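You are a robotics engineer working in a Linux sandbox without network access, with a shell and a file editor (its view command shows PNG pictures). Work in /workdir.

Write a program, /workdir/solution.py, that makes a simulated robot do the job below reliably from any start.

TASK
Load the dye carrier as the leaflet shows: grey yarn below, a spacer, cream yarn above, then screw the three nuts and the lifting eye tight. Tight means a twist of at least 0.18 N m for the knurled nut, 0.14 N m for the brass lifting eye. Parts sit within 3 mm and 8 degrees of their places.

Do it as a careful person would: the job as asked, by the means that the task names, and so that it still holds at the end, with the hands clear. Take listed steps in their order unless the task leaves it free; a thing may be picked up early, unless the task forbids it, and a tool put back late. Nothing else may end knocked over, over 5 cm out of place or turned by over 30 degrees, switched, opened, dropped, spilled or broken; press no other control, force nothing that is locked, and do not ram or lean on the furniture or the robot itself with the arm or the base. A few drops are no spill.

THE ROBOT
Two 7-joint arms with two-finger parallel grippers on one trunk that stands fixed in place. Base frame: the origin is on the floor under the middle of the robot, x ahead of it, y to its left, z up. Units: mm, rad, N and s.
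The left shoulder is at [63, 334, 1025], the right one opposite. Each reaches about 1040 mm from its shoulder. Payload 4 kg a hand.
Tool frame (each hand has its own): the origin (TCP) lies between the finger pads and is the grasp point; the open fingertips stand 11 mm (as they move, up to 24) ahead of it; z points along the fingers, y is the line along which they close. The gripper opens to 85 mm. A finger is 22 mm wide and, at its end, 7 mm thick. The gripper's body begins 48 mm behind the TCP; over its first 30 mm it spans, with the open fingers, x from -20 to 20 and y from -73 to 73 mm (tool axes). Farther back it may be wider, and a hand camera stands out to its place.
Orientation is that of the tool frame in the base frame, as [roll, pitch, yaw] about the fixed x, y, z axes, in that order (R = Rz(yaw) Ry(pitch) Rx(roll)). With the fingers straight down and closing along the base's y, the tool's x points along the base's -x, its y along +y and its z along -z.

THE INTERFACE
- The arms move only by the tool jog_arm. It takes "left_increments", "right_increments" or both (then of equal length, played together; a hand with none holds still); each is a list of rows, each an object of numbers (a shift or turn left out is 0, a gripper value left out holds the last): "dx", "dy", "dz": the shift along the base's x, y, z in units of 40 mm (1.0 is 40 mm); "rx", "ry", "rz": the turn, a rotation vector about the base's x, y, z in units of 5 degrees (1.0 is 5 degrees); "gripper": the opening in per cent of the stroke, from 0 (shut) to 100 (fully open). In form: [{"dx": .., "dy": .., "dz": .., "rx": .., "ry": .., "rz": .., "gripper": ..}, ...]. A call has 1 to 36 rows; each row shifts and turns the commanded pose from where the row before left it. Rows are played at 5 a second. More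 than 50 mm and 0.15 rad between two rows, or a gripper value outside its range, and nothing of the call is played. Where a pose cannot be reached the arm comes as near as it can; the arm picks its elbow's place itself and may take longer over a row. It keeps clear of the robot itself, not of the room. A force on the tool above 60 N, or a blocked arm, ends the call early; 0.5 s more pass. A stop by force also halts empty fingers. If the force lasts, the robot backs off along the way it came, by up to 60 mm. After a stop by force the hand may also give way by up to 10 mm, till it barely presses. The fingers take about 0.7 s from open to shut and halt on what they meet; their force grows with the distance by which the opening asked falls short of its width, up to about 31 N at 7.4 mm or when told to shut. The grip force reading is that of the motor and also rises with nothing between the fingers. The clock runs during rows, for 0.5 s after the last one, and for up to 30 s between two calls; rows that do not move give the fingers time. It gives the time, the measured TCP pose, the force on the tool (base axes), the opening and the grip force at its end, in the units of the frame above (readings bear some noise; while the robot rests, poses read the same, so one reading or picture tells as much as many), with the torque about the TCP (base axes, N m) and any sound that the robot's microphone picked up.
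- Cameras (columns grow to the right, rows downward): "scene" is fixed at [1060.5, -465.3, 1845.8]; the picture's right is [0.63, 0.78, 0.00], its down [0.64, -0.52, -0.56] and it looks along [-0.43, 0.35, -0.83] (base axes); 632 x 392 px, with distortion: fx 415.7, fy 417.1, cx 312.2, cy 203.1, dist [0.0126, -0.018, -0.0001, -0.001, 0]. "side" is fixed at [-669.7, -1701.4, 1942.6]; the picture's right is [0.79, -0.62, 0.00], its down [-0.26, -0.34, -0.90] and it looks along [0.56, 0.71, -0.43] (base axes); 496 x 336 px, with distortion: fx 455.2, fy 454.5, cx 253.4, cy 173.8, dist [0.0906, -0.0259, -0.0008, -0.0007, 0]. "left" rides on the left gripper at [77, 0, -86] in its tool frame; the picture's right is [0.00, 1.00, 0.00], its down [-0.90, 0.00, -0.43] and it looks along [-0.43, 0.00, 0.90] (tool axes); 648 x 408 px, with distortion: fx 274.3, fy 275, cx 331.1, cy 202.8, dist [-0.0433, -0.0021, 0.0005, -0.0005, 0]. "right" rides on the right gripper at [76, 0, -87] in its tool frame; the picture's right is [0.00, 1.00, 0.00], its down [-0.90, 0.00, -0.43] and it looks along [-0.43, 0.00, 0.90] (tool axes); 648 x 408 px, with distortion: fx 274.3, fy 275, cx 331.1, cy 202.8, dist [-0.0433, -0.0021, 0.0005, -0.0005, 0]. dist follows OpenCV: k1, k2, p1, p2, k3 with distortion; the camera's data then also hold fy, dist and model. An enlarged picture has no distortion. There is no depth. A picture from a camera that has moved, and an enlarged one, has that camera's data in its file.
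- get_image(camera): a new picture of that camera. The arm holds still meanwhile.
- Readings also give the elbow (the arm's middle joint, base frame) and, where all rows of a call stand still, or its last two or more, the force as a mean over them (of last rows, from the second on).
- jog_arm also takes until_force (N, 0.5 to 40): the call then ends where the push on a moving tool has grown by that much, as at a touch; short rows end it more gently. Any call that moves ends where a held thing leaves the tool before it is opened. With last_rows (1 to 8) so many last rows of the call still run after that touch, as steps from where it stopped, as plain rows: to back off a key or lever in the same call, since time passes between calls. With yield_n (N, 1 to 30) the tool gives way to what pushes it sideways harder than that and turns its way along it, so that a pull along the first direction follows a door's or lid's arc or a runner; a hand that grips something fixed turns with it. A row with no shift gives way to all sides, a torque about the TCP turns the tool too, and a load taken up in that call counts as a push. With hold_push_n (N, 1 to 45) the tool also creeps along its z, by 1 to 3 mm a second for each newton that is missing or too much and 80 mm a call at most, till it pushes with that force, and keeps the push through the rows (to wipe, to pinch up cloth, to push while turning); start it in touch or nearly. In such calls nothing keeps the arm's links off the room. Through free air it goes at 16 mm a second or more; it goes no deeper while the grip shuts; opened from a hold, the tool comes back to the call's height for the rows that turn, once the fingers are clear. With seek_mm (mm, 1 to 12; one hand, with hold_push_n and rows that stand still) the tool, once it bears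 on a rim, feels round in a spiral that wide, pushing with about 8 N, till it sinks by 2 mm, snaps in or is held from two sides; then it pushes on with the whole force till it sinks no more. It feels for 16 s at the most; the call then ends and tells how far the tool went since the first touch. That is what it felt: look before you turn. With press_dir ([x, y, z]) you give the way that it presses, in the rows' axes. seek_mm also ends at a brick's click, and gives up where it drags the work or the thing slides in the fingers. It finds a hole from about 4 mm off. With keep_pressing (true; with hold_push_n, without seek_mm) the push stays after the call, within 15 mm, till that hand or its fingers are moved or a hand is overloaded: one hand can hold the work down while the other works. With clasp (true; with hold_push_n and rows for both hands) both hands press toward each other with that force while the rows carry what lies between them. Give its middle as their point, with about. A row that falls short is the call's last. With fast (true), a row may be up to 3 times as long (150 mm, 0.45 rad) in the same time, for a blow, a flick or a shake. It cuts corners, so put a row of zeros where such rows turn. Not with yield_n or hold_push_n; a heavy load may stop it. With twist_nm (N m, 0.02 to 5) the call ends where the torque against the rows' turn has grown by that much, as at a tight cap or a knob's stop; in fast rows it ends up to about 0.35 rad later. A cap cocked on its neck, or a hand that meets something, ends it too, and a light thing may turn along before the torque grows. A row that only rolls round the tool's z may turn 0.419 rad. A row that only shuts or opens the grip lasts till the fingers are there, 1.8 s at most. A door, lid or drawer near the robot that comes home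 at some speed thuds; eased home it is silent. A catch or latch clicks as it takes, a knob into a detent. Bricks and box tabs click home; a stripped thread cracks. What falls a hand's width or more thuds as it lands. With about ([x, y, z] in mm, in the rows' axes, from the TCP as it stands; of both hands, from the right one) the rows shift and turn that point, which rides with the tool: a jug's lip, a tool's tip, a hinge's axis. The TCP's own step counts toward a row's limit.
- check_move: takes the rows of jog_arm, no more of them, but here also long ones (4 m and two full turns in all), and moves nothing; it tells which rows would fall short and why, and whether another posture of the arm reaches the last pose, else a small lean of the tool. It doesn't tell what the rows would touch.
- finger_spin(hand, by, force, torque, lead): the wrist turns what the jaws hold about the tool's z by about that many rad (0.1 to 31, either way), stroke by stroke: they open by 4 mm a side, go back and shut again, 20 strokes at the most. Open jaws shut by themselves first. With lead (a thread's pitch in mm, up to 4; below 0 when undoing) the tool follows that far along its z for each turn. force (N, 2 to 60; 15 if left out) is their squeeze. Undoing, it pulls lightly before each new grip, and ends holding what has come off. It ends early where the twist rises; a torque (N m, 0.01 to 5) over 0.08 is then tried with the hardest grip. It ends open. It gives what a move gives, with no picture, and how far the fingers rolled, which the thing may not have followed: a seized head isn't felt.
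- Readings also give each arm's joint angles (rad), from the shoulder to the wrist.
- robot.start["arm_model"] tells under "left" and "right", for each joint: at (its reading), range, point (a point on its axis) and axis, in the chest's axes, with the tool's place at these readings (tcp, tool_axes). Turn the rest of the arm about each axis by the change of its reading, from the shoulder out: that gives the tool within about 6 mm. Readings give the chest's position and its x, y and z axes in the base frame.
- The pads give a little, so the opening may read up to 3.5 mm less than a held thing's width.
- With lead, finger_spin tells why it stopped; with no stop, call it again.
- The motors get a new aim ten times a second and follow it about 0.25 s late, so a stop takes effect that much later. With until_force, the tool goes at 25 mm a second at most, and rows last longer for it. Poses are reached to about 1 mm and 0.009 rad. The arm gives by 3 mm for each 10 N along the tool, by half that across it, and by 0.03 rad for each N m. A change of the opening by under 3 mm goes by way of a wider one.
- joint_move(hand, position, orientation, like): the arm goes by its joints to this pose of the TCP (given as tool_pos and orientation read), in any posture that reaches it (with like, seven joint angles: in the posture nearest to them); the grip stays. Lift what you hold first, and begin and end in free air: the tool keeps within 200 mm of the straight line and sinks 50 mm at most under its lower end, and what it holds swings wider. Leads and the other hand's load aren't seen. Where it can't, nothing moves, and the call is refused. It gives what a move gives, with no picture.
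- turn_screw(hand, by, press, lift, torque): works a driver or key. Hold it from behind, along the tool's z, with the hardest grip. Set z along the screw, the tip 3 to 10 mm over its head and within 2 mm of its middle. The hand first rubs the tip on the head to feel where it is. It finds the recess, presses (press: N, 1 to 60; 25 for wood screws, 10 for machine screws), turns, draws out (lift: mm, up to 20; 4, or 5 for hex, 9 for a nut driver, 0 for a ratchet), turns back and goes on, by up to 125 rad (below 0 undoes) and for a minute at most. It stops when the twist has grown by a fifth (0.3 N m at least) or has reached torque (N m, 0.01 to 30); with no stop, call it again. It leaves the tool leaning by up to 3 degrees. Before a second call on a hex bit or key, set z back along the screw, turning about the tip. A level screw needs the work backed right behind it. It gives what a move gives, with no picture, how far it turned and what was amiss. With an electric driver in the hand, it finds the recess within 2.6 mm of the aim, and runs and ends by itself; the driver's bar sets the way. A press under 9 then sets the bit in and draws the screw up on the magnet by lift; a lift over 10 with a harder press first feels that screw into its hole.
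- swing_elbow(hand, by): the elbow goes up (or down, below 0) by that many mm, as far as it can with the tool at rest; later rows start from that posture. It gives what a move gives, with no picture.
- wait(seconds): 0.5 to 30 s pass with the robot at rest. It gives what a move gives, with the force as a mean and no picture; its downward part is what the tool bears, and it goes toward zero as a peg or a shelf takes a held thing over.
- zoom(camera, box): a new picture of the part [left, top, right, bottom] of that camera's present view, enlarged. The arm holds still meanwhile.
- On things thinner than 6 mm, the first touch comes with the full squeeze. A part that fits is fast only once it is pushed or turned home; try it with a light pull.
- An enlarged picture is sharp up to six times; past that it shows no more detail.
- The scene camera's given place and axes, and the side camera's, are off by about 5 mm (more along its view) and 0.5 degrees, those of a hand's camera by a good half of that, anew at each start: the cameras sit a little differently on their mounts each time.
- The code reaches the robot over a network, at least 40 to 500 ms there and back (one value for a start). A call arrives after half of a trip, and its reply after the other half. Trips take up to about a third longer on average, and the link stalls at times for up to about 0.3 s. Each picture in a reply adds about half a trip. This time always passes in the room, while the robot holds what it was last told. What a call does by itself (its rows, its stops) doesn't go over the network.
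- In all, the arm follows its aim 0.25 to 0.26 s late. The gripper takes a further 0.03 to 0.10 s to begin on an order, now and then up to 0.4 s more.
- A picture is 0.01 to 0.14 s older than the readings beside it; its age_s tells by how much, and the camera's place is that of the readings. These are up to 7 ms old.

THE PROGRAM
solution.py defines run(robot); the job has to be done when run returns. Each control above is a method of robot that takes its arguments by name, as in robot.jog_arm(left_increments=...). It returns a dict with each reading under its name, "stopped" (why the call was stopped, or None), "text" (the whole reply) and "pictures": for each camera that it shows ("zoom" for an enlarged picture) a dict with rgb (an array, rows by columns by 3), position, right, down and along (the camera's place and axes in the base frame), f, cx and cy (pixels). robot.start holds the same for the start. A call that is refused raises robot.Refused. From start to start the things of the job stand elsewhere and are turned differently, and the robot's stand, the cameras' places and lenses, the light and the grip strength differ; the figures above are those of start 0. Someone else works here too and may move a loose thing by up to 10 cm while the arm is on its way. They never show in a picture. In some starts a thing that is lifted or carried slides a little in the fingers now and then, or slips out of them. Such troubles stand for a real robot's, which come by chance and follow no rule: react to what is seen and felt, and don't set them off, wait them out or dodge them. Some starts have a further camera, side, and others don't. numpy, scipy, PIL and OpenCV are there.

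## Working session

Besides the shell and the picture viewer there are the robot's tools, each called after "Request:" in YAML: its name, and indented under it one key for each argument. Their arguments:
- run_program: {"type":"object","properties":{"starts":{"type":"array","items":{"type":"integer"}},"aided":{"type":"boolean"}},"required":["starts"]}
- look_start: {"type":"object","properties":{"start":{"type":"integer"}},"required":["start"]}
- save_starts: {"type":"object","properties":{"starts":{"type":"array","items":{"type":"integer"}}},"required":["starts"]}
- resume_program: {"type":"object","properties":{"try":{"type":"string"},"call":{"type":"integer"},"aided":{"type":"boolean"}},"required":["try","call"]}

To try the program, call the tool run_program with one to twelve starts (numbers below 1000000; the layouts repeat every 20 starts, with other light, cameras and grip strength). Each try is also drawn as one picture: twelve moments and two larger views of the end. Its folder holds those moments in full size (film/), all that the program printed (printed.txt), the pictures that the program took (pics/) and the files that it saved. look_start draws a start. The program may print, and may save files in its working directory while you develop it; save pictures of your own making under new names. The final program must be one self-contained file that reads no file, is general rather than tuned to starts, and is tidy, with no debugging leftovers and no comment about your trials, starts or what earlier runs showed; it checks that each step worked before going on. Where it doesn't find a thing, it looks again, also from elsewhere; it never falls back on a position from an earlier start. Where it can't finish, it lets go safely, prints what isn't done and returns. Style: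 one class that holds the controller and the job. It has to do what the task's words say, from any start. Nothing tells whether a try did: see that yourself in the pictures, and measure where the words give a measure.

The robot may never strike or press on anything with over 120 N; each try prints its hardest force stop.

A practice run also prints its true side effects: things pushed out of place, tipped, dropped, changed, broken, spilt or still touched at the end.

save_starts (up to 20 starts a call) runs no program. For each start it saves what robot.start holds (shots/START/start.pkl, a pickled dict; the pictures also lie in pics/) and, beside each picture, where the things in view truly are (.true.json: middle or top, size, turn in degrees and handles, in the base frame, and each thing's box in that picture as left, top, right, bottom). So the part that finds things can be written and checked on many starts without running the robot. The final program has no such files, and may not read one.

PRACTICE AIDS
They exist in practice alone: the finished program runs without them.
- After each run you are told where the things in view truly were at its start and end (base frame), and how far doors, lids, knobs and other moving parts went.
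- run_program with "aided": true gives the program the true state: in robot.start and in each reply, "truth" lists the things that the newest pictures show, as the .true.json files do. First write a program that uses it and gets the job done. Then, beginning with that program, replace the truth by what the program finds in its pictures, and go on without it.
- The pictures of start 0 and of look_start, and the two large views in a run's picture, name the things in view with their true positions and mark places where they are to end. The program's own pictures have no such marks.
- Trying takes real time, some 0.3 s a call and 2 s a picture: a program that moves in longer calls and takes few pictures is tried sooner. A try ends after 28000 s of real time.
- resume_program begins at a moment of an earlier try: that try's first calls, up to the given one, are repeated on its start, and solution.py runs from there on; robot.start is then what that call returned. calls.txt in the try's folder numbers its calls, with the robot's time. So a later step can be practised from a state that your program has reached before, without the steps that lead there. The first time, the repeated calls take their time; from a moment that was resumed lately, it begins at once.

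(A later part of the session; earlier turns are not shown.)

Request:
run_program:
  starts: [0,1,2,3,4,5,6,7,8,9,10,11]
  aided: true

```text
start 0: the program ran to its end; ended at 56 s after 44 calls; force stops 0; side effects: none; picture: runs/008_start0/film.png
truly, at the start (base frame, mm): grey yarn package middle [788.0, 158.0, 874.0], turned 81.0 degrees; cream yarn package middle [693.0, -18.0, 874.0], turned -165.0 degrees; orange spacer middle [769.0, -10.0, 856.0], turned -63.0 degrees; grey yarn package middle [599.0, 13.0, 874.0], turned -96.0 degrees; cream yarn package middle [725.0, -452.0, 874.0], turned 163.0 degrees; orange spacer middle [601.0, 117.0, 856.0], turned -59.0 degrees; grey yarn package middle [705.0, 100.0, 874.0], turned -82.0 degrees; cream yarn package middle [633.0, -545.0, 874.0], turned -52.0 degrees; orange spacer middle [531.0, 98.0, 856.0], turned -135.0 degrees; knurled nut middle [625.0, -326.0, 859.0], turned -55.0 degrees; knurled nut middle [632.0, -413.0, 859.0], turned -120.0 degrees; knurled nut middle [533.0, -422.0, 859.0], turned -38.0 degrees; brass lifting eye middle [500.0, -138.0, 875.0], turned -46.0 degrees; dye carrier middle [660.0, -170.0, 939.0], turned -90.0 degrees
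truly, at the end (base frame, mm): grey yarn package middle [788.0, 158.0, 874.0], turned 81.0 degrees; cream yarn package middle [693.0, -18.0, 874.0], turned -165.0 degrees; orange spacer middle [769.0, -10.0, 856.0], turned -63.0 degrees; grey yarn package middle [599.0, 13.0, 874.0], turned -96.0 degrees; cream yarn package middle [725.0, -452.0, 874.0], turned 163.0 degrees; orange spacer middle [601.0, 117.0, 856.0], turned -59.0 degrees; grey yarn package middle [705.0, 100.0, 874.0], turned -82.0 degrees; cream yarn package middle [633.0, -545.0, 874.0], turned -52.0 degrees; orange spacer middle [531.0, 98.0, 856.0], turned -135.0 degrees; knurled nut middle [625.0, -326.0, 859.0], turned -55.0 degrees; knurled nut middle [632.0, -413.0, 859.0], turned -120.0 degrees; knurled nut middle [533.0, -422.0, 859.0], turned -38.0 degrees; brass lifting eye middle [500.0, -138.0, 875.0], turned -46.0 degrees; dye carrier middle [660.0, -170.0, 939.0], turned -90.0 degrees; leaflet middle [619.0, 430.0, 983.0], turned -87.0 degrees; navy yarn ball middle [856.0, -24.0, 873.0], turned -173.0 degrees
truly, parts that move: yarn scale tare button slides from 0 (shut) to 2 (open) mm: -0 at the start, -0 to -0 on the way, -0 at the end
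r [629.6, -179.2, 1091.4] [3.14, -0.347, 0.262] F [-0.2, -0.4, -0.2] T [-0.03, -0.01, -0.01] w 85.2 0.0 q [-0.1, 0.5, -0.7, 1.2, 0.4, 1.2, -0.3] 
22.2 r [592.3, -188.1, 1059.3] [3.138, -0.872, 0.262] F [0.3, -0.3, 0.1] T [0.0, 0.02, 0.0] w 85.2 0.0 q [-0.1, 0.2, -0.4, 2.0, 0.8, 0.1, -0.8] 
26.6 r [553.5, -197.7, 1074.1] [3.141, -0.178, -1.487] F [-0.3, 0.6, -0.5] T [-0.02, 0.02, 0.02] w 85.2 0.0 q [0.3, 0.5, -0.1, 1.1, 0.2, 1.6, -1.9] 
29.9 r [553.6, -197.0, 1076.1] [-3.137, 0.002, 0.258] F [1.1, -0.2, 0.5] T [0.01, 0.05, 0.02] w 85.2 0.0 q [-0.0, 0.5, -0.5, 1.1, 0.3, 1.6, -0.2] 
33.3 r [552.7, -198.2, 1074.7] [3.135, -0.173, 2.011] F [0.8, 0.5, 0.6] T [-0.01, -0.02, 0.03] w 85.2 0.1 q [-0.3, 0.7, -1.0, 1.1, 0.4, 1.6, 1.4] 
36.7 r [554.7, -198.6, 1075.3] [-3.138, -0.178, 0.257] F [0.5, -0.4, 0.1] T [-0.01, 0.02, -0.01] w 85.2 0.0 q [-0.1, 0.4, -0.6, 1.3, 0.2, 1.3, -0.2] 
38.3 r [600.0, 12.2, 1069.4] [3.14, -0.342, 0.564] F [0.7, -0.2, 0.5] T [0.04, 0.05, 0.01] w 85.2 0.1 q [0.3, 0.6, -0.6, 1.1, 0.4, 1.2, -0.2] 
39.5 r [598.6, 13.7, 968.4] [-3.138, -0.349, 0.571] F [-0.1, -1.0, 0.1] T [0.0, 0.01, -0.02] w 85.2 0.0 q [0.2, 0.7, -0.6, 1.3, 0.5, 0.9, -0.3] 
41.1 r [598.2, 13.8, 1070.9] [-3.137, -0.353, 0.562] F [0.5, 1.3, -0.6] T [-0.01, -0.03, 0.0] w 85.2 0.0 q [0.3, 0.6, -0.6, 1.1, 0.4, 1.2, -0.2] 
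45.1 r [635.5, -544.3, 1068.8] [3.138, -0.347, -0.354] F [-0.8, 0.6, 0.4] T [0.0, -0.01, -0.05] w 85.2 0.1 q [-0.6, 0.5, -0.3, 1.2, 0.2, 1.1, -0.1] 
47.0 r [631.9, -546.4, 969.3] [3.138, -0.349, -0.361] F [0.8, 0.2, 0.1] T [0.02, 0.02, 0.01] w 85.2 0.1 q [-0.6, 0.6, -0.3, 1.4, 0.3, 0.8, -0.2] 
48.6 r [632.2, -544.7, 1070.1] [3.138, -0.349, -0.361] F [0.1, -0.3, -1.0] T [0.0, -0.01, 0.04] w 85.2 0.0 q [-0.6, 0.5, -0.4, 1.2, 0.2, 1.1, -0.1] 
50.0 r [533.2, -421.2, 1070.6] [-3.14, -0.352, -0.19] F [-0.9, 0.4, 0.4] T [0.0, -0.04, 0.03] w 85.2 0.1 q [-0.6, 0.2, -0.4, 1.6, 0.1, 1.0, -0.1] 
51.4 r [533.6, -422.0, 953.9] [-3.136, -0.347, -0.19] F [-0.2, -0.7, -1.2] T [0.02, 0.0, -0.03] w 85.2 0.0 q [-0.5, 0.3, -0.4, 1.9, 0.2, 0.6, -0.2] 
53.1 r [532.7, -422.0, 1069.6] [3.138, -0.349, -0.196] F [0.6, -0.1, -0.6] T [-0.01, 0.0, 0.01] w 85.2 0.2 q [-0.6, 0.2, -0.5, 1.6, 0.1, 1.0, -0.1] 
55.1 r [499.6, -138.2, 1069.4] [3.138, -0.349, 0.415] F [-0.5, 0.5, -0.5] T [0.06, 0.04, 0.0] w 85.2 0.1 q [-0.2, 0.2, -0.7, 1.6, 0.2, 1.0, -0.2] 
56.3 r [499.2, -138.3, 1070.6] [-3.14, -0.351, 0.415] F [0.6, 0.2, -0.3] T [0.0, 0.0, -0.02] w 85.2 0.0 q [-0.2, 0.2, -0.7, 1.6, 0.2, 1.0, -0.2]

start 1: the program ran to its end; ended at 62 s after 48 calls; force stops 0; side effects: none; picture: runs/008_start1/film.png
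truly, at the start (base frame, mm): grey yarn package middle [778.0, 104.0, 874.0], turned 144.0 degrees; cream yarn package middle [520.0, -152.0, 874.0], turned 5.0 degrees; orange spacer middle [644.0, -41.0, 856.0], turned -1.0 degrees; grey yarn package middle [571.0, 95.0, 874.0], turned -169.0 degrees; cream yarn package middle [817.0, -284.0, 874.0], turned 101.0 degrees; orange spacer middle [731.0, -37.0, 856.0], turned 61.0 degrees; grey yarn package middle [654.0, 65.0, 874.0], turned -135.0 degrees; cream yarn package middle [667.0, -474.0, 874.0], turned 102.0 degrees; orange spacer middle [569.0, 2.0, 856.0], turned 117.0 degrees; knurled nut middle [706.0, -297.0, 859.0], turned 148.0 degrees; knurled nut middle [634.0, -395.0, 859.0], turned -9.0 degrees; knurled nut middle [541.0, -313.0, 859.0], turned 4.0 degrees; brass lifting eye middle [593.0, -461.0, 875.0], turned 23.0 degrees; dye carrier middle [660.0, -170.0, 939.0], turned -90.0 degrees
truly, at the end (base frame, mm): grey yarn package middle [778.0, 104.0, 874.0], turned 144.0 degrees; cream yarn package middle [520.0, -152.0, 874.0], turned 5.0 degrees; orange spacer middle [644.0, -41.0, 856.0], turned -1.0 degrees; grey yarn package middle [571.0, 95.0, 874.0], turned -169.0 degrees; cream yarn package middle [817.0, -284.0, 874.0], turned 101.0 degrees; orange spacer middle [731.0, -37.0, 856.0], turned 61.0 degrees; grey yarn package middle [654.0, 65.0, 874.0], turned -135.0 degrees; cream yarn package middle [667.0, -474.0, 874.0], turned 102.0 degrees; orange spacer middle [569.0, 2.0, 856.0], turned 117.0 degrees; knurled nut middle [706.0, -297.0, 859.0], turned 148.0 degrees; knurled nut middle [634.0, -395.0, 859.0], turned -9.0 degrees; knurled nut middle [541.0, -313.0, 859.0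], turned 4.0 degrees; brass lifting eye middle [593.0, -461.0, 875.0], turned 23.0 degrees; yarn scale tare button middle [808.0, -511.0, 869.0], slid to -0.0 (shut 0.0, open 2.0); lint roller middle [852.0, -599.0, 876.0], turned 0.0 degrees; dye carrier middle [660.0, -170.0, 939.0], turned -90.0 degrees
truly, parts that move: yarn scale tare button slides from 0 (shut) to 2 (open) mm: -0 at the start, -0 to -0 on the way, -0 at the end
52.8, -196.9, 1074.0] [3.138, -0.173, 0.26] F [0.0, 0.1, 0.6] T [0.0, 0.0, 0.04] w 85.4 0.1 q [2.6, -0.6, 1.8, 1.4, 0.7, 1.4, -0.5] 
41.6 r [614.2, -40.5, 1071.3] [-3.131, -0.276, 0.454] F [0.2, -0.5, 0.3] T [-0.03, 0.01, 0.0] w 85.4 0.2 q [3.1, -0.9, 1.6, 1.1, 1.1, 1.6, -0.6] 
   >> right hand out of reach, approached as far as the arm can: row 5 (row 5: joint 1 at its end (1 is at the shoulder); short by 33.0 mm and 0.035 rad)
42.6 r [616.0, -36.1, 1064.5] [-3.127, -0.285, 0.452] F [-0.2, 0.4, -0.1] T [0.01, 0.0, 0.02] w 85.4 0.1 q [3.1, -0.9, 1.7, 1.1, 1.1, 1.5, -0.6] 
   >> right hand out of reach, approached as far as the arm can: row 1 (row 1: joint 1 at its end (1 is at the shoulder); short by 30.0 mm and 0.035 rad)
44.3 r [616.3, -34.6, 1064.7] [-3.131, -0.29, 0.461] F [0.7, 0.1, -0.2] T [-0.01, -0.01, 0.0] w 85.4 0.1 q [3.1, -0.9, 1.6, 1.1, 1.1, 1.6, -0.6] 
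   >> right hand out of reach, approached as far as the arm can: row 1 (row 1: joint 1 at its end (1 is at the shoulder); short by 35.0 mm and 0.052 rad)
46.0 r [517.4, -153.3, 1069.4] [-3.138, -0.352, 0.366] F [0.5, -0.1, -0.1] T [-0.03, -0.01, 0.02] w 85.4 0.1 q [2.5, -0.8, 1.3, 1.7, 1.0, 1.4, -0.8] 
47.7 r [521.1, -152.4, 1070.8] [3.14, -0.345, 0.368] F [-0.3, 1.0, 0.9] T [-0.02, -0.05, -0.03] w 85.4 0.1 q [2.6, -0.8, 1.4, 1.6, 1.0, 1.4, -0.8] 
49.3 r [569.9, 4.3, 1072.4] [-3.139, -0.349, 0.574] F [0.0, 0.6, 0.4] T [-0.01, 0.09, -0.02] w 85.4 0.2 q [3.1, -0.9, 1.6, 1.2, 1.1, 1.5, -0.6] 
50.6 r [570.3, 1.0, 947.5] [3.141, -0.351, 0.581] F [0.1, -0.6, 0.1] T [0.02, 0.0, 0.02] w 85.4 0.1 q [3.0, -1.0, 1.7, 1.5, 1.3, 1.3, -0.8] 
52.9 r [568.9, 1.2, 1070.9] [-3.14, -0.353, 0.581] F [0.4, 0.0, 0.3] T [0.01, -0.01, -0.01] w 85.4 0.1 q [3.0, -0.9, 1.6, 1.3, 1.1, 1.5, -0.6] 
55.2 r [540.6, -315.6, 1069.8] [-3.138, -0.347, 0.035] F [-0.6, 1.2, -1.3] T [-0.05, -0.07, -0.03] w 85.4 0.1 q [2.2, -0.8, 1.3, 1.7, 1.0, 1.4, -0.9] 
56.9 r [541.3, -312.7, 1069.7] [3.142, -0.347, 0.036] F [0.3, -0.1, -0.4] T [-0.03, 0.03, 0.0] w 85.4 0.0 q [2.2, -0.8, 1.3, 1.7, 1.0, 1.4, -0.9] 
58.6 r [591.0, -459.5, 1069.7] [3.138, -0.351, -0.241] F [0.6, 0.1, -0.2] T [0.02, -0.01, 0.02] w 85.4 0.0 q [2.1, -0.9, 1.4, 1.5, 1.1, 1.5, -0.8] 
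60.0 r [595.5, -460.3, 971.3] [3.135, -0.349, -0.241] F [0.5, -0.3, -0.8] T [-0.01, 0.03, 0.0] w 85.4 0.1 q [2.1, -1.0, 1.5, 1.7, 1.3, 1.3, -0.9] 
62.2 r [592.0, -460.7, 1071.4] [-3.135, -0.347, -0.244] F [0.0, 0.4, -0.2] T [0.0, 0.02, 0.0] w 85.4 0.2 q [2.1, -0.9, 1.4, 1.5, 1.1, 1.5, -0.8]

start 2: the program ran to its end; ended at 49 s after 38 calls; force stops 0; side effects: none; picture: runs/008_start2/film.png
truly, at the start (base frame, mm): grey yarn package middle [562.0, 163.0, 874.0], turned -136.0 degrees; cream yarn package middle [474.0, -198.0, 874.0], turned 91.0 degrees; orange spacer middle [475.0, -36.0, 856.0], turned -148.0 degrees; grey yarn package middle [697.0, 48.0, 874.0], turned -11.0 degrees; cream yarn package middle [620.0, -543.0, 874.0], turned -67.0 degrees; orange spacer middle [608.0, 67.0, 856.0], turned -122.0 degrees; grey yarn package middle [728.0, 231.0, 874.0], turned 57.0 degrees; cream yarn package middle [669.0, -333.0, 874.0], turned -4.0 degrees; orange spacer middle [684.0, 136.0, 856.0], turned 68.0 degrees; knurled nut middle [756.0, -127.0, 859.0], turned -37.0 degrees; knurled nut middle [736.0, -231.0, 859.0], turned -61.0 degrees; knurled nut middle [559.0, -344.0, 859.0], turned 121.0 degrees; brass lifting eye middle [479.0, 165.0, 875.0], turned -165.0 degrees; leaflet middle [551.0, 436.0, 983.0], turned -88.0 degrees; dye carrier middle [610.0, -120.0, 939.0], turned -90.0 degrees
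truly, at the end (base frame, mm): grey yarn package middle [562.0, 163.0, 874.0], turned -136.0 degrees; cream yarn package middle [474.0, -198.0, 874.0], turned 91.0 degrees; orange spacer middle [475.0, -36.0, 856.0], turned -148.0 degrees; grey yarn package middle [697.0, 48.0, 874.0], turned -11.0 degrees; cream yarn package middle [620.0, -543.0, 874.0], turned -67.0 degrees; orange spacer middle [608.0, 67.0, 856.0], turned -122.0 degrees; grey yarn package middle [728.0, 231.0, 874.0], turned 57.0 degrees; cream yarn package middle [669.0, -333.0, 874.0], turned -4.0 degrees; orange spacer middle [684.0, 136.0, 856.0], turned 68.0 degrees; knurled nut middle [756.0, -127.0, 859.0], turned -37.0 degrees; knurled nut middle [736.0, -231.0, 859.0], turned -61.0 degrees; knurled nut middle [559.0, -344.0, 859.0], turned 121.0 degrees; brass lifting eye middle [479.0, 165.0, 875.0], turned -165.0 degrees; dye carrier middle [610.0, -120.0, 939.0], turned -90.0 degrees; yarn scale tare button middle [758.0, -461.0, 869.0], slid to -0.0 (shut 0.0, open 2.0); leaflet middle [551.0, 436.0, 983.0], turned -88.0 degrees
truly, parts that move: yarn scale tare button slides from 0 (shut) to 2 (open) mm: -0 at the start, -0 to -0 on the way, -0 at the end
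.0, 0.3, 1.3, -0.7] 
11.6 r [600.6, -401.0, 1180.1] [-3.142, -0.492, 0.0] F [0.3, 0.5, 0.5] T [-0.01, -0.03, 0.01] w 85.1 0.1 q [0.0, 0.2, 0.3, 1.3, -0.2, 1.1, 0.3] 
13.9 l [440.6, 28.7, 1179.6] [-3.138, -0.349, -0.002] F [-0.2, -0.3, 0.1] T [0.04, -0.01, -0.03] w 85.4 0.1 q [0.7, 0.2, -0.1, 1.2, 0.3, 1.5, -0.9] 
13.9 r [440.8, -400.5, 1180.3] [-3.142, -0.345, -0.004] F [0.1, -0.4, -0.4] T [-0.02, 0.02, 0.0] w 85.1 0.1 q [0.0, -0.1, 0.3, 1.6, -0.1, 1.3, 0.2] 
17.4 l [330.3, 419.0, 1200.5] [3.14, 0.002, 0.003] F [0.4, 0.5, -0.3] T [0.0, -0.01, -0.05] w 85.4 0.1 q [0.1, -0.1, 0.4, 1.4, 0.0, 1.8, 0.3] 
20.4 r [580.9, -131.2, 1090.7] [-3.138, -0.351, 0.366] F [0.1, 0.0, 1.2] T [0.01, 0.0, 0.01] w 85.1 0.0 q [0.4, 0.3, 0.0, 1.4, -0.0, 1.1, 0.0] 
23.1 r [545.2, -143.2, 1058.2] [-3.14, -0.871, 0.36] F [0.0, -0.3, -0.3] T [0.02, -0.03, 0.01] w 85.1 0.1 q [0.4, 0.1, 0.0, 2.1, -0.0, 0.1, 0.0] 
27.3 r [508.0, -159.3, 1075.8] [3.138, -0.178, -1.374] F [0.3, 0.3, 0.7] T [0.03, 0.04, 0.01] w 85.1 0.0 q [0.9, 0.5, 0.8, 1.2, -0.2, 1.5, -1.6] 
30.6 r [506.3, -159.8, 1073.9] [-3.138, 0.0, 0.363] F [0.0, -0.6, 0.7] T [0.02, 0.0, 0.03] w 85.1 0.0 q [0.6, 0.4, 0.4, 1.3, -0.2, 1.5, 0.1] 
33.9 r [507.7, -159.4, 1075.5] [3.142, -0.175, 2.112] F [0.1, -0.1, 0.1] T [-0.02, 0.01, 0.02] w 85.1 0.1 q [0.3, 0.4, 0.1, 1.2, -0.2, 1.5, 1.9] 
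37.3 r [507.5, -159.1, 1074.2] [-3.138, -0.171, 0.361] F [0.4, -0.1, 0.8] T [0.01, -0.01, 0.01] w 85.1 0.0 q [0.6, 0.3, 0.3, 1.5, -0.1, 1.2, 0.1] 
38.3 r [473.6, -197.9, 1070.8] [3.14, -0.349, 0.311] F [0.2, -0.1, 0.1] T [0.0, -0.03, -0.03] w 85.1 0.0 q [0.6, 0.1, 0.4, 1.8, -0.0, 1.0, 0.0] 
39.3 r [474.6, -198.8, 1069.6] [3.138, -0.345, 0.31] F [0.2, -0.4, -0.4] T [-0.01, 0.02, -0.01] w 85.1 0.2 q [0.6, 0.1, 0.4, 1.8, -0.0, 1.0, 0.0] 
41.4 r [475.6, -36.3, 1072.0] [-3.135, -0.356, 0.615] F [-0.1, -0.1, -0.4] T [0.01, 0.0, -0.01] w 85.1 0.0 q [0.8, 0.2, 0.3, 1.6, -0.1, 1.0, 0.1] 
43.2 r [474.8, -35.9, 1069.6] [3.138, -0.349, 0.618] F [0.9, -0.1, 0.6] T [0.03, 0.04, 0.0] w 85.1 0.0 q [0.8, 0.2, 0.3, 1.6, -0.1, 1.0, 0.1] 
46.1 r [557.9, -341.7, 1070.1] [3.14, -0.345, -0.024] F [-0.7, 0.1, 0.4] T [-0.01, 0.02, 0.01] w 85.1 0.1 q [0.4, 0.2, 0.6, 1.6, -0.2, 1.0, 0.2] 
47.3 r [559.7, -344.6, 954.3] [3.14, -0.354, -0.033] F [-0.9, -0.4, -0.1] T [0.0, -0.03, 0.01] w 85.1 0.1 q [0.3, 0.3, 0.5, 1.9, -0.3, 0.6, 0.3] 
48.9 r [557.6, -344.4, 1070.0] [-3.141, -0.349, -0.026] F [-0.1, -0.5, -0.7] T [0.05, 0.0, 0.01] w 85.1 0.1 q [0.4, 0.2, 0.5, 1.6, -0.2, 1.0, 0.2]

start 3: the program ran to its end; ended at 60 s after 47 calls; force stops 0; side effects: none; picture: runs/008_start3/film.png
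truly, at the start (base frame, mm): grey yarn package middle [491.0, 66.0, 874.0], turned 159.0 degrees; cream yarn package middle [634.0, -355.0, 874.0], turned 1.0 degrees; orange spacer middle [516.0, 217.0, 856.0], turned -77.0 degrees; grey yarn package middle [585.0, 78.0, 874.0], turned -104.0 degrees; cream yarn package middle [621.0, -232.0, 874.0], turned 53.0 degrees; orange spacer middle [691.0, -128.0, 856.0], turned -152.0 degrees; grey yarn package middle [667.0, 137.0, 874.0], turned 74.0 degrees; cream yarn package middle [452.0, -429.0, 874.0], turned 66.0 degrees; orange spacer middle [748.0, 326.0, 856.0], turned -148.0 degrees; knurled nut middle [429.0, -157.0, 859.0], turned 147.0 degrees; knurled nut middle [536.0, -464.0, 859.0], turned -71.0 degrees; knurled nut middle [558.0, -355.0, 859.0], turned -61.0 degrees; brass lifting eye middle [421.0, -216.0, 875.0], turned -169.0 degrees; dye carrier middle [560.0, -70.0, 939.0], turned -90.0 degrees
truly, at the end (base frame, mm): grey yarn package middle [491.0, 66.0, 874.0], turned 159.0 degrees; cream yarn package middle [634.0, -355.0, 874.0], turned 1.0 degrees; orange spacer middle [516.0, 217.0, 856.0], turned -77.0 degrees; grey yarn package middle [585.0, 78.0, 874.0], turned -104.0 degrees; cream yarn package middle [621.0, -232.0, 874.0], turned 53.0 degrees; orange spacer middle [691.0, -128.0, 856.0], turned -152.0 degrees; grey yarn package middle [667.0, 137.0, 874.0], turned 74.0 degrees; cream yarn package middle [452.0, -429.0, 874.0], turned 66.0 degrees; orange spacer middle [748.0, 326.0, 856.0], turned -148.0 degrees; knurled nut middle [429.0, -157.0, 859.0], turned 147.0 degrees; knurled nut middle [536.0, -464.0, 859.0], turned -71.0 degrees; knurled nut middle [558.0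, -355.0, 859.0], turned -61.0 degrees; brass lifting eye middle [421.0, -216.0, 875.0], turned -169.0 degrees; dye carrier middle [560.0, -70.0, 939.0], turned -90.0 degrees; leaflet middle [529.0, 499.0, 983.0], turned -92.0 degrees; yarn scale tare button middle [708.0, -411.0, 869.0], slid to -0.0 (shut 0.0, open 2.0)
truly, parts that move: yarn scale tare button slides from 0 (shut) to 2 (open) mm: -0 at the start, -0 to -0 on the way, -0 at the end
, -102.4, 1061.4] [3.14, -0.876, 0.48] F [-0.9, 0.1, 0.5] T [0.01, 0.01, 0.01] w 85.4 0.0 q [0.4, 0.0, -0.1, 2.2, -0.0, 0.1, 0.0] 
28.0 r [463.7, -119.9, 1074.3] [-3.14, -0.174, -1.267] F [0.5, 0.4, 0.6] T [-0.02, 0.04, -0.01] w 85.4 0.1 q [0.2, 0.5, -0.7, 1.3, 0.4, 1.6, -2.1] 
32.2 r [460.6, -120.6, 1074.9] [3.142, 0.0, 0.484] F [-0.6, -0.9, 0.2] T [0.02, -0.02, -0.02] w 85.4 0.0 q [-0.2, 0.6, -1.1, 1.3, 0.5, 1.6, -0.4] 
35.5 r [463.4, -120.4, 1074.7] [3.138, -0.18, 2.223] F [0.4, -0.3, -0.6] T [0.02, 0.01, 0.03] w 85.4 0.1 q [-0.3, 0.9, -1.6, 1.3, 0.7, 1.7, 1.1] 
38.8 r [461.1, -120.9, 1075.2] [-3.14, -0.173, 0.478] F [1.2, -0.4, -0.7] T [-0.02, 0.01, -0.02] w 85.4 0.1 q [-0.3, 0.4, -1.2, 1.5, 0.5, 1.3, -0.4] 
41.2 r [490.8, 65.5, 1069.9] [-3.14, -0.351, 0.745] F [-1.4, 0.7, 0.1] T [0.02, -0.01, -0.04] w 85.4 0.1 q [0.2, 0.6, -1.1, 1.3, 0.7, 1.2, -0.5] 
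43.0 r [491.5, 66.1, 1070.9] [-3.14, -0.351, 0.745] F [-0.4, -0.3, -1.1] T [0.0, -0.02, -0.01] w 85.4 0.0 q [0.2, 0.6, -1.1, 1.3, 0.7, 1.2, -0.5] 
46.0 r [452.4, -430.3, 1069.3] [-3.134, -0.342, -0.249] F [0.9, 0.3, -0.3] T [0.01, -0.01, -0.02] w 85.4 0.1 q [-1.6, 0.2, -1.5, 1.8, 0.2, 1.0, -0.2] 
47.2 r [452.3, -427.9, 969.2] [3.135, -0.347, -0.246] F [-0.8, 0.8, -0.8] T [-0.03, -0.03, 0.0] w 85.4 0.0 q [-1.2, 0.3, -1.2, 2.1, 0.5, 0.7, -0.5] 
48.6 r [450.6, -430.3, 1066.9] [3.136, -0.353, -0.246] F [-0.8, 0.0, 0.4] T [0.05, 0.0, -0.01] w 85.4 0.1 q [-1.6, 0.1, -1.5, 1.8, 0.2, 0.9, -0.2] 
51.2 r [692.2, -126.1, 1072.9] [-3.14, -0.346, 0.309] F [0.7, -0.6, -0.7] T [-0.02, 0.02, 0.02] w 85.4 0.1 q [-0.1, 0.8, -1.0, 0.9, 0.8, 1.4, -0.4] 
52.2 r [690.5, -128.5, 1070.5] [-3.138, -0.349, 0.307] F [0.5, 0.5, 0.6] T [0.02, -0.01, 0.01] w 85.4 0.0 q [-0.1, 0.8, -1.0, 1.0, 0.8, 1.3, -0.4] 
54.2 r [428.1, -157.6, 1066.5] [3.138, -0.349, 0.434] F [-0.6, 0.3, -0.7] T [-0.01, 0.01, -0.02] w 85.4 0.1 q [-0.9, 0.3, -1.6, 1.8, 0.4, 1.0, -0.4] 
55.3 r [428.8, -156.9, 1070.8] [3.138, -0.351, 0.44] F [0.3, 0.7, 0.4] T [0.04, -0.02, 0.03] w 85.4 0.0 q [-0.9, 0.3, -1.6, 1.8, 0.4, 1.0, -0.4] 
56.6 r [420.9, -217.2, 1071.1] [-3.136, -0.349, 0.311] F [-0.4, 0.6, -1.0] T [0.01, 0.0, -0.01] w 85.4 0.1 q [-1.3, 0.3, -1.8, 1.9, 0.4, 1.0, -0.4] 
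58.0 r [422.1, -214.1, 970.2] [-3.141, -0.349, 0.302] F [-0.1, 0.7, 0.3] T [0.02, -0.02, -0.02] w 85.4 0.1 q [-0.9, 0.3, -1.4, 2.1, 0.5, 0.7, -0.5] 
59.5 r [421.6, -216.1, 1072.5] [3.138, -0.351, 0.314] F [-0.8, 0.3, 0.3] T [0.04, 0.01, 0.0] w 85.4 0.1 q [-1.3, 0.3, -1.8, 1.9, 0.4, 1.0, -0.4]

start 4: the program ran to its end; ended at 60 s after 48 calls; force stops 0; side effects: none; picture: runs/008_start4/film.png
truly, at the start (base frame, mm): grey yarn package middle [559.0, 8.0, 874.0], turned -49.0 degrees; cream yarn package middle [477.0, -85.0, 874.0], turned 89.0 degrees; orange spacer middle [481.0, 106.0, 856.0], turned 4.0 degrees; grey yarn package middle [659.0, -20.0, 874.0], turned 31.0 degrees; cream yarn package middle [643.0, -470.0, 874.0], turned 3.0 degrees; orange spacer middle [473.0, 0.0, 856.0], turned -51.0 degrees; grey yarn package middle [686.0, 139.0, 874.0], turned 179.0 degrees; cream yarn package middle [541.0, -535.0, 874.0], turned 144.0 degrees; orange spacer middle [611.0, 137.0, 856.0], turned -157.0 degrees; knurled nut middle [511.0, -430.0, 859.0], turned -111.0 degrees; knurled nut middle [783.0, -219.0, 859.0], turned -72.0 degrees; knurled nut middle [541.0, -323.0, 859.0], turned -84.0 degrees; brass lifting eye middle [575.0, -445.0, 875.0], turned 90.0 degrees; dye carrier middle [610.0, -170.0, 939.0], turned -90.0 degrees
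truly, at the end (base frame, mm): grey yarn package middle [559.0, 8.0, 874.0], turned -49.0 degrees; cream yarn package middle [477.0, -85.0, 874.0], turned 89.0 degrees; orange spacer middle [481.0, 106.0, 856.0], turned 4.0 degrees; grey yarn package middle [659.0, -20.0, 874.0], turned 31.0 degrees; cream yarn package middle [643.0, -470.0, 874.0], turned 3.0 degrees; orange spacer middle [473.0, 0.0, 856.0], turned -51.0 degrees; grey yarn package middle [686.0, 139.0, 874.0], turned 179.0 degrees; cream yarn package middle [541.0, -535.0, 874.0], turned 144.0 degrees; orange spacer middle [611.0, 137.0, 856.0], turned -157.0 degrees; knurled nut middle [511.0, -430.0, 859.0], turned -111.0 degrees; knurled nut middle [783.0, -219.0, 859.0], turned -72.0 degrees; knurled nut middle [541.0, -323.0, 859.0], turned -84.0 degrees; brass lifting eye middle [575.0, -445.0, 875.0], turned 90.0 degrees; yarn scale tare button middle [758.0, -511.0, 869.0], slid to -0.0 (shut 0.0, open 2.0); lint roller middle [802.0, -599.0, 876.0], turned 0.0 degrees; yarn scale middle [840.0, -450.0, 859.0], turned -86.0 degrees
truly, parts that move: yarn scale tare button slides from 0 (shut) to 2 (open) mm: -0 at the start, -0 to -0 on the way, -0 at the end
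.1, -1.0] 
27.4 r [504.4, -199.3, 1074.5] [-3.142, -0.18, -1.466] F [-0.2, 0.6, -1.2] T [-0.04, -0.01, 0.01] w 85.4 0.1 q [3.0, -0.5, 2.2, 1.3, 0.6, 1.6, -2.2] 
30.8 r [504.3, -201.7, 1074.4] [3.14, 0.005, 0.293] F [1.5, 0.8, 1.0] T [-0.08, -0.04, 0.01] w 85.4 0.1 q [2.7, -0.7, 1.7, 1.3, 0.7, 1.7, -0.6] 
34.3 r [504.4, -199.7, 1073.8] [3.141, -0.18, 2.021] F [-1.1, 0.0, 0.3] T [-0.03, -0.01, 0.0] w 85.4 0.1 q [2.6, -1.0, 1.4, 1.3, 0.8, 1.8, 1.0] 
38.5 r [504.8, -200.6, 1074.8] [-3.142, -0.173, 0.286] F [-0.3, -0.8, -0.5] T [0.01, -0.02, -0.01] w 85.4 0.1 q [2.5, -0.5, 1.7, 1.5, 0.6, 1.4, -0.5] 
40.4 r [557.4, 7.1, 1069.9] [-3.142, -0.349, 0.595] F [-0.3, -0.7, -0.6] T [-0.02, -0.05, 0.02] w 85.4 0.0 q [3.1, -0.8, 1.8, 1.3, 0.9, 1.3, -0.6] 
41.6 r [559.1, 8.5, 1069.7] [-3.14, -0.351, 0.595] F [-0.2, 0.6, -0.3] T [0.02, -0.03, -0.02] w 85.4 0.0 q [3.1, -0.8, 1.7, 1.3, 1.0, 1.4, -0.6] 
42.8 r [479.4, -85.4, 1069.5] [3.138, -0.353, 0.537] F [-0.5, 0.0, 0.3] T [0.01, 0.02, 0.0] w 85.4 0.1 q [2.6, -0.6, 1.5, 1.7, 0.9, 1.3, -0.7] 
44.0 r [477.3, -85.2, 1070.6] [-3.136, -0.346, 0.527] F [-0.9, 1.2, 0.4] T [0.05, 0.04, 0.04] w 85.4 0.0 q [2.6, -0.6, 1.5, 1.7, 0.8, 1.3, -0.7] 
45.7 r [472.1, 1.1, 1072.5] [3.138, -0.347, 0.675] F [0.2, 0.2, 0.0] T [0.0, 0.04, 0.06] w 85.4 0.0 q [2.9, -0.7, 1.6, 1.5, 0.9, 1.3, -0.7] 
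47.1 r [472.1, 0.1, 950.3] [3.14, -0.347, 0.675] F [-0.6, -0.1, 0.7] T [-0.07, 0.0, -0.02] w 85.4 0.1 q [3.0, -0.8, 1.8, 1.8, 1.1, 1.0, -0.9] 
49.4 r [473.9, -1.4, 1071.9] [-3.136, -0.351, 0.672] F [0.4, -0.8, 0.0] T [-0.04, 0.01, 0.01] w 85.4 0.0 q [2.9, -0.7, 1.6, 1.5, 0.9, 1.3, -0.7] 
52.1 r [508.9, -429.2, 1067.8] [3.141, -0.347, -0.216] F [-0.2, 0.7, 0.2] T [-0.01, 0.02, 0.0] w 85.4 0.1 q [1.8, -0.7, 1.4, 1.7, 0.9, 1.3, -0.8] 
53.4 r [511.8, -428.9, 955.1] [3.138, -0.354, -0.216] F [0.1, -0.4, -0.3] T [-0.04, 0.01, 0.02] w 85.4 0.0 q [1.9, -0.7, 1.6, 2.0, 1.1, 1.0, -1.0] 
54.9 r [512.3, -431.7, 1070.0] [-3.136, -0.352, -0.22] F [-0.5, 0.2, -0.5] T [-0.02, 0.0, 0.0] w 85.4 0.0 q [1.8, -0.7, 1.4, 1.7, 0.9, 1.3, -0.8] 
56.7 r [574.3, -445.1, 1069.9] [3.14, -0.347, -0.225] F [0.4, -0.1, -1.1] T [0.01, -0.02, 0.05] w 85.4 0.0 q [2.0, -0.7, 1.6, 1.5, 0.9, 1.3, -0.7] 
58.0 r [573.6, -445.3, 970.3] [3.138, -0.342, -0.219] F [0.0, -0.5, 0.5] T [0.0, 0.0, -0.01] w 85.4 0.0 q [2.1, -0.8, 1.7, 1.8, 1.1, 1.1, -0.9] 
60.3 r [576.8, -446.4, 1068.4] [-3.14, -0.354, -0.217] F [0.3, -0.3, 0.7] T [-0.01, -0.02, 0.02] w 85.4 0.0 q [2.0, -0.7, 1.6, 1.5, 0.9, 1.3, -0.7]

start 5: the program ran to its end; ended at 59 s after 48 calls; force stops 0; side effects: none; picture: runs/008_start5/film.png
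truly, at the start (base frame, mm): grey yarn package middle [767.0, 351.0, 874.0], turned -94.0 degrees; cream yarn package middle [768.0, -125.0, 874.0], turned -91.0 degrees; orange spacer middle [599.0, 205.0, 856.0], turned 167.0 degrees; grey yarn package middle [491.0, 266.0, 874.0], turned 148.0 degrees; cream yarn package middle [527.0, -215.0, 874.0], turned 97.0 degrees; orange spacer middle [697.0, 117.0, 856.0], turned 179.0 degrees; grey yarn package middle [686.0, 202.0, 874.0], turned 119.0 degrees; cream yarn package middle [606.0, -274.0, 874.0], turned -109.0 degrees; orange spacer middle [450.0, 83.0, 856.0], turned -109.0 degrees; knurled nut middle [524.0, 143.0, 859.0], turned -160.0 degrees; knurled nut middle [448.0, -223.0, 859.0], turned -139.0 degrees; knurled nut middle [548.0, -370.0, 859.0], turned -16.0 degrees; brass lifting eye middle [470.0, -43.0, 875.0], turned 53.0 degrees; dye carrier middle [610.0, -20.0, 939.0], turned -90.0 degrees; leaflet middle [559.0, 569.0, 983.0], turned -87.0 degrees
truly, at the end (base frame, mm): grey yarn package middle [767.0, 351.0, 874.0], turned -94.0 degrees; cream yarn package middle [768.0, -125.0, 874.0], turned -91.0 degrees; orange spacer middle [599.0, 205.0, 856.0], turned 167.0 degrees; grey yarn package middle [491.0, 266.0, 874.0], turned 148.0 degrees; cream yarn package middle [527.0, -215.0, 874.0], turned 97.0 degrees; orange spacer middle [697.0, 117.0, 856.0], turned 179.0 degrees; grey yarn package middle [686.0, 202.0, 874.0], turned 119.0 degrees; cream yarn package middle [606.0, -274.0, 874.0], turned -109.0 degrees; orange spacer middle [450.0, 83.0, 856.0], turned -109.0 degrees; knurled nut middle [524.0, 143.0, 859.0], turned -160.0 degrees; knurled nut middle [448.0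, -223.0, 859.0], turned -139.0 degrees; knurled nut middle [548.0, -370.0, 859.0], turned -16.0 degrees; brass lifting eye middle [470.0, -43.0, 875.0], turned 53.0 degrees; dye carrier middle [610.0, -20.0, 939.0], turned -90.0 degrees; wad of wool waste middle [495.0, -605.0, 857.0], turned 10.0 degrees; navy yarn ball middle [806.0, 126.0, 873.0], turned -173.0 degrees
truly, parts that move: yarn scale tare button slides from 0 (shut) to 2 (open) mm: -0 at the start, -0 to -0 on the way, -0 at the end
 2.0, -1.1, 0.2, 1.0] 
25.5 l [517.1, 38.6, 1075.2] [-3.138, -0.175, -2.313] F [0.6, 0.2, 0.8] T [-0.01, -0.01, 0.0] w 85.1 0.0 q [0.7, 0.6, 0.4, 1.0, -0.4, 1.7, 2.0] 
29.2 l [517.5, 38.6, 1076.1] [-3.141, -0.005, -0.565] F [-1.2, -0.4, 1.5] T [0.01, 0.01, 0.03] w 85.1 0.0 q [1.0, 0.6, 0.9, 1.0, -0.5, 1.7, 0.3] 
32.8 l [517.1, 38.9, 1073.6] [-3.14, -0.173, 1.176] F [-0.2, 0.2, 0.9] T [0.01, -0.05, -0.04] w 85.1 0.0 q [1.1, 0.8, 1.3, 1.0, -0.6, 1.8, -1.3] 
36.4 l [516.7, 37.9, 1075.7] [3.14, -0.171, -0.569] F [-0.9, -0.3, 0.1] T [0.01, -0.01, -0.01] w 85.1 0.0 q [1.1, 0.5, 0.9, 1.2, -0.5, 1.4, 0.3] 
38.4 l [687.9, 202.9, 1068.2] [3.138, -0.347, -0.2] F [-0.3, -0.2, 0.3] T [-0.02, -0.02, 0.01] w 85.1 0.0 q [0.6, 0.7, 0.9, 1.1, -0.6, 1.3, 0.4] 
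39.8 l [685.5, 201.5, 970.0] [3.14, -0.355, -0.202] F [0.0, -0.2, 0.2] T [-0.04, -0.05, -0.02] w 85.1 0.0 q [0.7, 0.7, 0.9, 1.4, -0.7, 1.0, 0.5] 
41.6 l [685.0, 202.8, 1070.2] [3.14, -0.349, -0.201] F [0.2, -0.5, -0.5] T [0.02, 0.01, -0.01] w 85.1 0.0 q [0.7, 0.6, 0.9, 1.1, -0.6, 1.3, 0.4] 
44.4 l [527.2, -215.7, 1068.9] [-3.138, -0.345, -0.857] F [-1.0, 0.0, 0.6] T [0.02, -0.01, -0.02] w 85.1 0.1 q [1.1, 0.8, 0.8, 0.7, -0.6, 1.4, 0.2] 
45.7 l [526.9, -215.1, 970.7] [3.138, -0.349, -0.862] F [-0.4, 0.1, 0.1] T [0.02, 0.01, -0.02] w 85.1 0.0 q [1.2, 0.9, 0.7, 1.0, -0.7, 1.1, 0.3] 
47.5 l [527.4, -214.0, 1069.6] [-3.138, -0.347, -0.862] F [1.0, -0.2, -0.1] T [-0.05, 0.07, -0.05] w 85.1 0.0 q [1.1, 0.8, 0.8, 0.7, -0.6, 1.4, 0.2] 
49.6 l [450.1, 81.6, 1068.7] [3.136, -0.36, -0.572] F [0.4, 0.1, 0.9] T [0.05, 0.03, 0.02] w 85.1 0.1 q [1.5, 0.2, 1.1, 1.7, -0.3, 1.0, 0.3] 
51.1 l [449.9, 82.6, 952.7] [-3.136, -0.339, -0.565] F [0.3, -0.1, -0.3] T [0.0, 0.0, 0.02] w 85.1 0.1 q [1.3, 0.3, 0.9, 2.0, -0.5, 0.7, 0.5] 
52.9 l [450.1, 82.5, 1070.9] [3.142, -0.353, -0.565] F [0.9, -0.1, -0.4] T [0.01, 0.0, -0.03] w 85.1 0.1 q [1.4, 0.2, 1.1, 1.7, -0.2, 1.0, 0.2] 
54.2 l [522.7, 143.0, 1067.4] [3.14, -0.341, -0.379] F [0.2, 0.3, 0.3] T [-0.04, 0.01, -0.02] w 85.1 0.0 q [1.2, 0.3, 1.1, 1.6, -0.4, 1.1, 0.4] 
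55.6 l [523.8, 142.9, 1071.2] [-3.14, -0.353, -0.389] F [-1.0, 0.2, -0.3] T [0.0, -0.02, 0.0] w 85.1 0.0 q [1.2, 0.3, 1.1, 1.6, -0.4, 1.0, 0.4] 
57.4 l [470.9, -42.8, 1069.9] [3.138, -0.351, -0.735] F [1.1, 0.2, 0.1] T [-0.03, -0.01, 0.0] w 85.1 0.0 q [1.3, 0.4, 0.9, 1.4, -0.5, 1.1, 0.4] 
58.9 l [470.0, -42.6, 1070.6] [3.14, -0.349, -0.735] F [0.6, 0.9, -0.3] T [-0.01, 0.03, -0.01] w 85.1 0.2 q [1.3, 0.4, 0.9, 1.4, -0.5, 1.1, 0.4]

start 6: the program ran to its end; ended at 50 s after 34 calls; force stops 0; side effects: none; picture: runs/008_start6/film.png
truly, at the start (base frame, mm): grey yarn package middle [590.0, 233.0, 874.0], turned -105.0 degrees; cream yarn package middle [661.0, -259.0, 874.0], turned 7.0 degrees; orange spacer middle [474.0, 92.0, 856.0], turned -176.0 degrees; grey yarn package middle [793.0, -42.0, 874.0], turned 26.0 degrees; cream yarn package middle [528.0, -308.0, 874.0], turned 55.0 degrees; orange spacer middle [502.0, 164.0, 856.0], turned 110.0 degrees; grey yarn package middle [477.0, 276.0, 874.0], turned -102.0 degrees; cream yarn package middle [526.0, -406.0, 874.0], turned -30.0 degrees; orange spacer middle [698.0, 300.0, 856.0], turned 71.0 degrees; knurled nut middle [476.0, -200.0, 859.0], turned -56.0 degrees; knurled nut middle [547.0, -193.0, 859.0], turned 65.0 degrees; knurled nut middle [456.0, -47.0, 859.0], turned 146.0 degrees; brass lifting eye middle [686.0, -140.0, 875.0], turned -124.0 degrees; dye carrier middle [610.0, -20.0, 939.0], turned -90.0 degrees; leaflet middle [570.0, 568.0, 983.0], turned -84.0 degrees
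truly, at the end (base frame, mm): grey yarn package middle [590.0, 233.0, 874.0], turned -105.0 degrees; cream yarn package middle [661.0, -259.0, 874.0], turned 7.0 degrees; orange spacer middle [474.0, 92.0, 856.0], turned -176.0 degrees; grey yarn package middle [793.0, -42.0, 874.0], turned 26.0 degrees; cream yarn package middle [528.0, -308.0, 874.0], turned 55.0 degrees; orange spacer middle [502.0, 164.0, 856.0], turned 110.0 degrees; grey yarn package middle [477.0, 276.0, 874.0], turned -102.0 degrees; cream yarn package middle [526.0, -406.0, 874.0], turned -30.0 degrees; orange spacer middle [698.0, 300.0, 856.0], turned 71.0 degrees; knurled nut middle [476.0, -200.0, 859.0], turned -56.0 degrees; knurled nut middle [547.0, -193.0, 859.0], turned 65.0 degrees; knurled nut middle [456.0, -47.0, 859.0], turned 146.0 degrees; brass lifting eye middle [686.0, -140.0, 875.0], turned -124.0 degrees; dye carrier middle [610.0, -20.0, 939.0], turned -90.0 degrees; wad of wool waste middle [495.0, -605.0, 857.0], turned 10.0 degrees; navy yarn ball middle [806.0, 126.0, 873.0], turned -173.0 degrees
truly, parts that move: yarn scale tare button slides from 0 (shut) to 2 (open) mm: -0 at the start, -0 to -0 on the way, -0 at the end
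-0.2] 
9.6 r [601.0, -99.8, 1180.2] [-3.138, -0.492, -0.005] F [0.5, 0.0, -0.1] T [-0.02, -0.04, 0.01] w 85.3 0.1 q [0.3, 0.4, -0.4, 1.1, 0.5, 1.3, -0.7] 
13.1 l [602.6, 30.5, 1182.5] [-3.14, -0.491, -0.002] F [0.3, -0.3, 1.2] T [-0.01, -0.02, 0.0] w 85.1 0.0 q [0.4, 0.5, -0.6, 0.9, 0.7, 1.4, -0.8] 
13.1 r [596.8, -402.9, 1177.9] [-3.141, -0.489, 0.004] F [-0.4, 0.1, -0.1] T [-0.02, -0.04, -0.02] w 85.3 0.2 q [-0.5, 0.2, -0.4, 1.3, 0.0, 1.1, 0.1] 
16.4 l [440.2, 28.1, 1178.6] [3.136, -0.349, 0.007] F [-0.3, 0.8, 0.5] T [0.0, 0.0, -0.01] w 85.1 0.0 q [0.4, 0.3, -0.7, 1.2, 0.5, 1.5, -1.0] 
16.4 r [441.1, -398.8, 1181.4] [3.138, -0.353, 0.0] F [-0.4, 0.7, 0.0] T [0.0, -0.03, 0.01] w 85.3 0.1 q [-0.6, -0.1, -0.3, 1.5, -0.1, 1.3, 0.3] 
18.7 r [330.2, -419.2, 1201.5] [-3.14, -0.003, 0.0] F [0.2, -0.2, 0.1] T [0.02, -0.04, -0.01] w 85.3 0.0 q [-0.6, -0.1, -0.3, 1.4, -0.0, 1.8, 0.3] 
21.3 l [582.8, -1.1, 1089.7] [-3.135, -0.346, -0.571] F [-0.3, -0.8, -0.5] T [0.01, -0.01, 0.0] w 85.1 0.1 q [0.2, 0.6, -0.8, 1.1, 0.5, 1.3, -0.3] 
24.7 l [551.8, 16.0, 1058.2] [3.133, -0.871, -0.559] F [1.2, 0.5, 0.6] T [0.01, 0.01, 0.01] w 85.1 0.0 q [0.1, 0.3, -0.6, 1.9, 1.1, 0.2, -1.0] 
29.0 l [515.9, 39.5, 1075.5] [3.142, -0.183, -2.314] F [0.1, 0.1, -0.3] T [0.0, -0.03, 0.0] w 85.1 0.2 q [0.0, 0.9, -1.5, 0.9, 0.8, 1.8, 1.3] 
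33.0 l [516.8, 39.1, 1075.8] [-3.14, 0.005, -0.566] F [-0.5, 0.8, 0.0] T [-0.02, 0.01, -0.02] w 85.1 0.0 q [0.2, 0.8, -1.1, 0.9, 0.7, 1.7, -0.4] 
36.9 l [517.9, 38.6, 1074.8] [3.136, -0.171, 1.184] F [0.3, -0.6, 0.7] T [-0.03, 0.01, 0.02] w 85.1 0.1 q [0.4, 0.7, -0.6, 0.9, 0.5, 1.7, -2.0] 
40.8 l [516.0, 38.0, 1075.6] [-3.138, -0.178, -0.574] F [-1.0, -0.5, 0.6] T [0.04, -0.01, 0.0] w 85.1 0.1 q [0.0, 0.7, -1.1, 1.2, 0.7, 1.5, -0.5] 
42.2 l [501.3, 165.5, 1069.4] [3.139, -0.351, -0.36] F [0.2, -0.2, -0.1] T [0.05, 0.02, 0.03] w 85.1 0.0 q [-0.6, 0.4, -1.3, 1.7, 0.5, 1.1, -0.4] 
43.8 l [502.9, 161.5, 953.4] [3.14, -0.345, -0.354] F [0.1, -0.4, 0.5] T [0.06, -0.01, 0.05] w 85.1 0.1 q [-0.4, 0.5, -1.1, 1.9, 0.7, 0.8, -0.7] 
46.1 l [502.2, 165.7, 1066.2] [-3.136, -0.349, -0.363] F [-0.2, -0.3, -0.1] T [0.02, 0.01, -0.01] w 85.1 0.1 q [-0.6, 0.4, -1.3, 1.7, 0.5, 1.1, -0.5] 
48.1 l [455.6, -47.9, 1071.5] [3.137, -0.351, -0.754] F [-0.8, -0.1, 0.2] T [-0.05, 0.01, 0.03] w 85.1 0.1 q [0.1, 0.6, -1.2, 1.4, 0.7, 1.2, -0.5] 
50.0 l [456.0, -46.5, 1070.5] [-3.137, -0.349, -0.766] F [0.1, 0.0, 0.1] T [0.02, 0.02, 0.02] w 85.1 0.1 q [0.1, 0.6, -1.2, 1.4, 0.7, 1.2, -0.5]

start 7: the program crashed; ended at 13 s after 13 calls; force stops 0; side effects: none; picture: runs/008_start7/film.png
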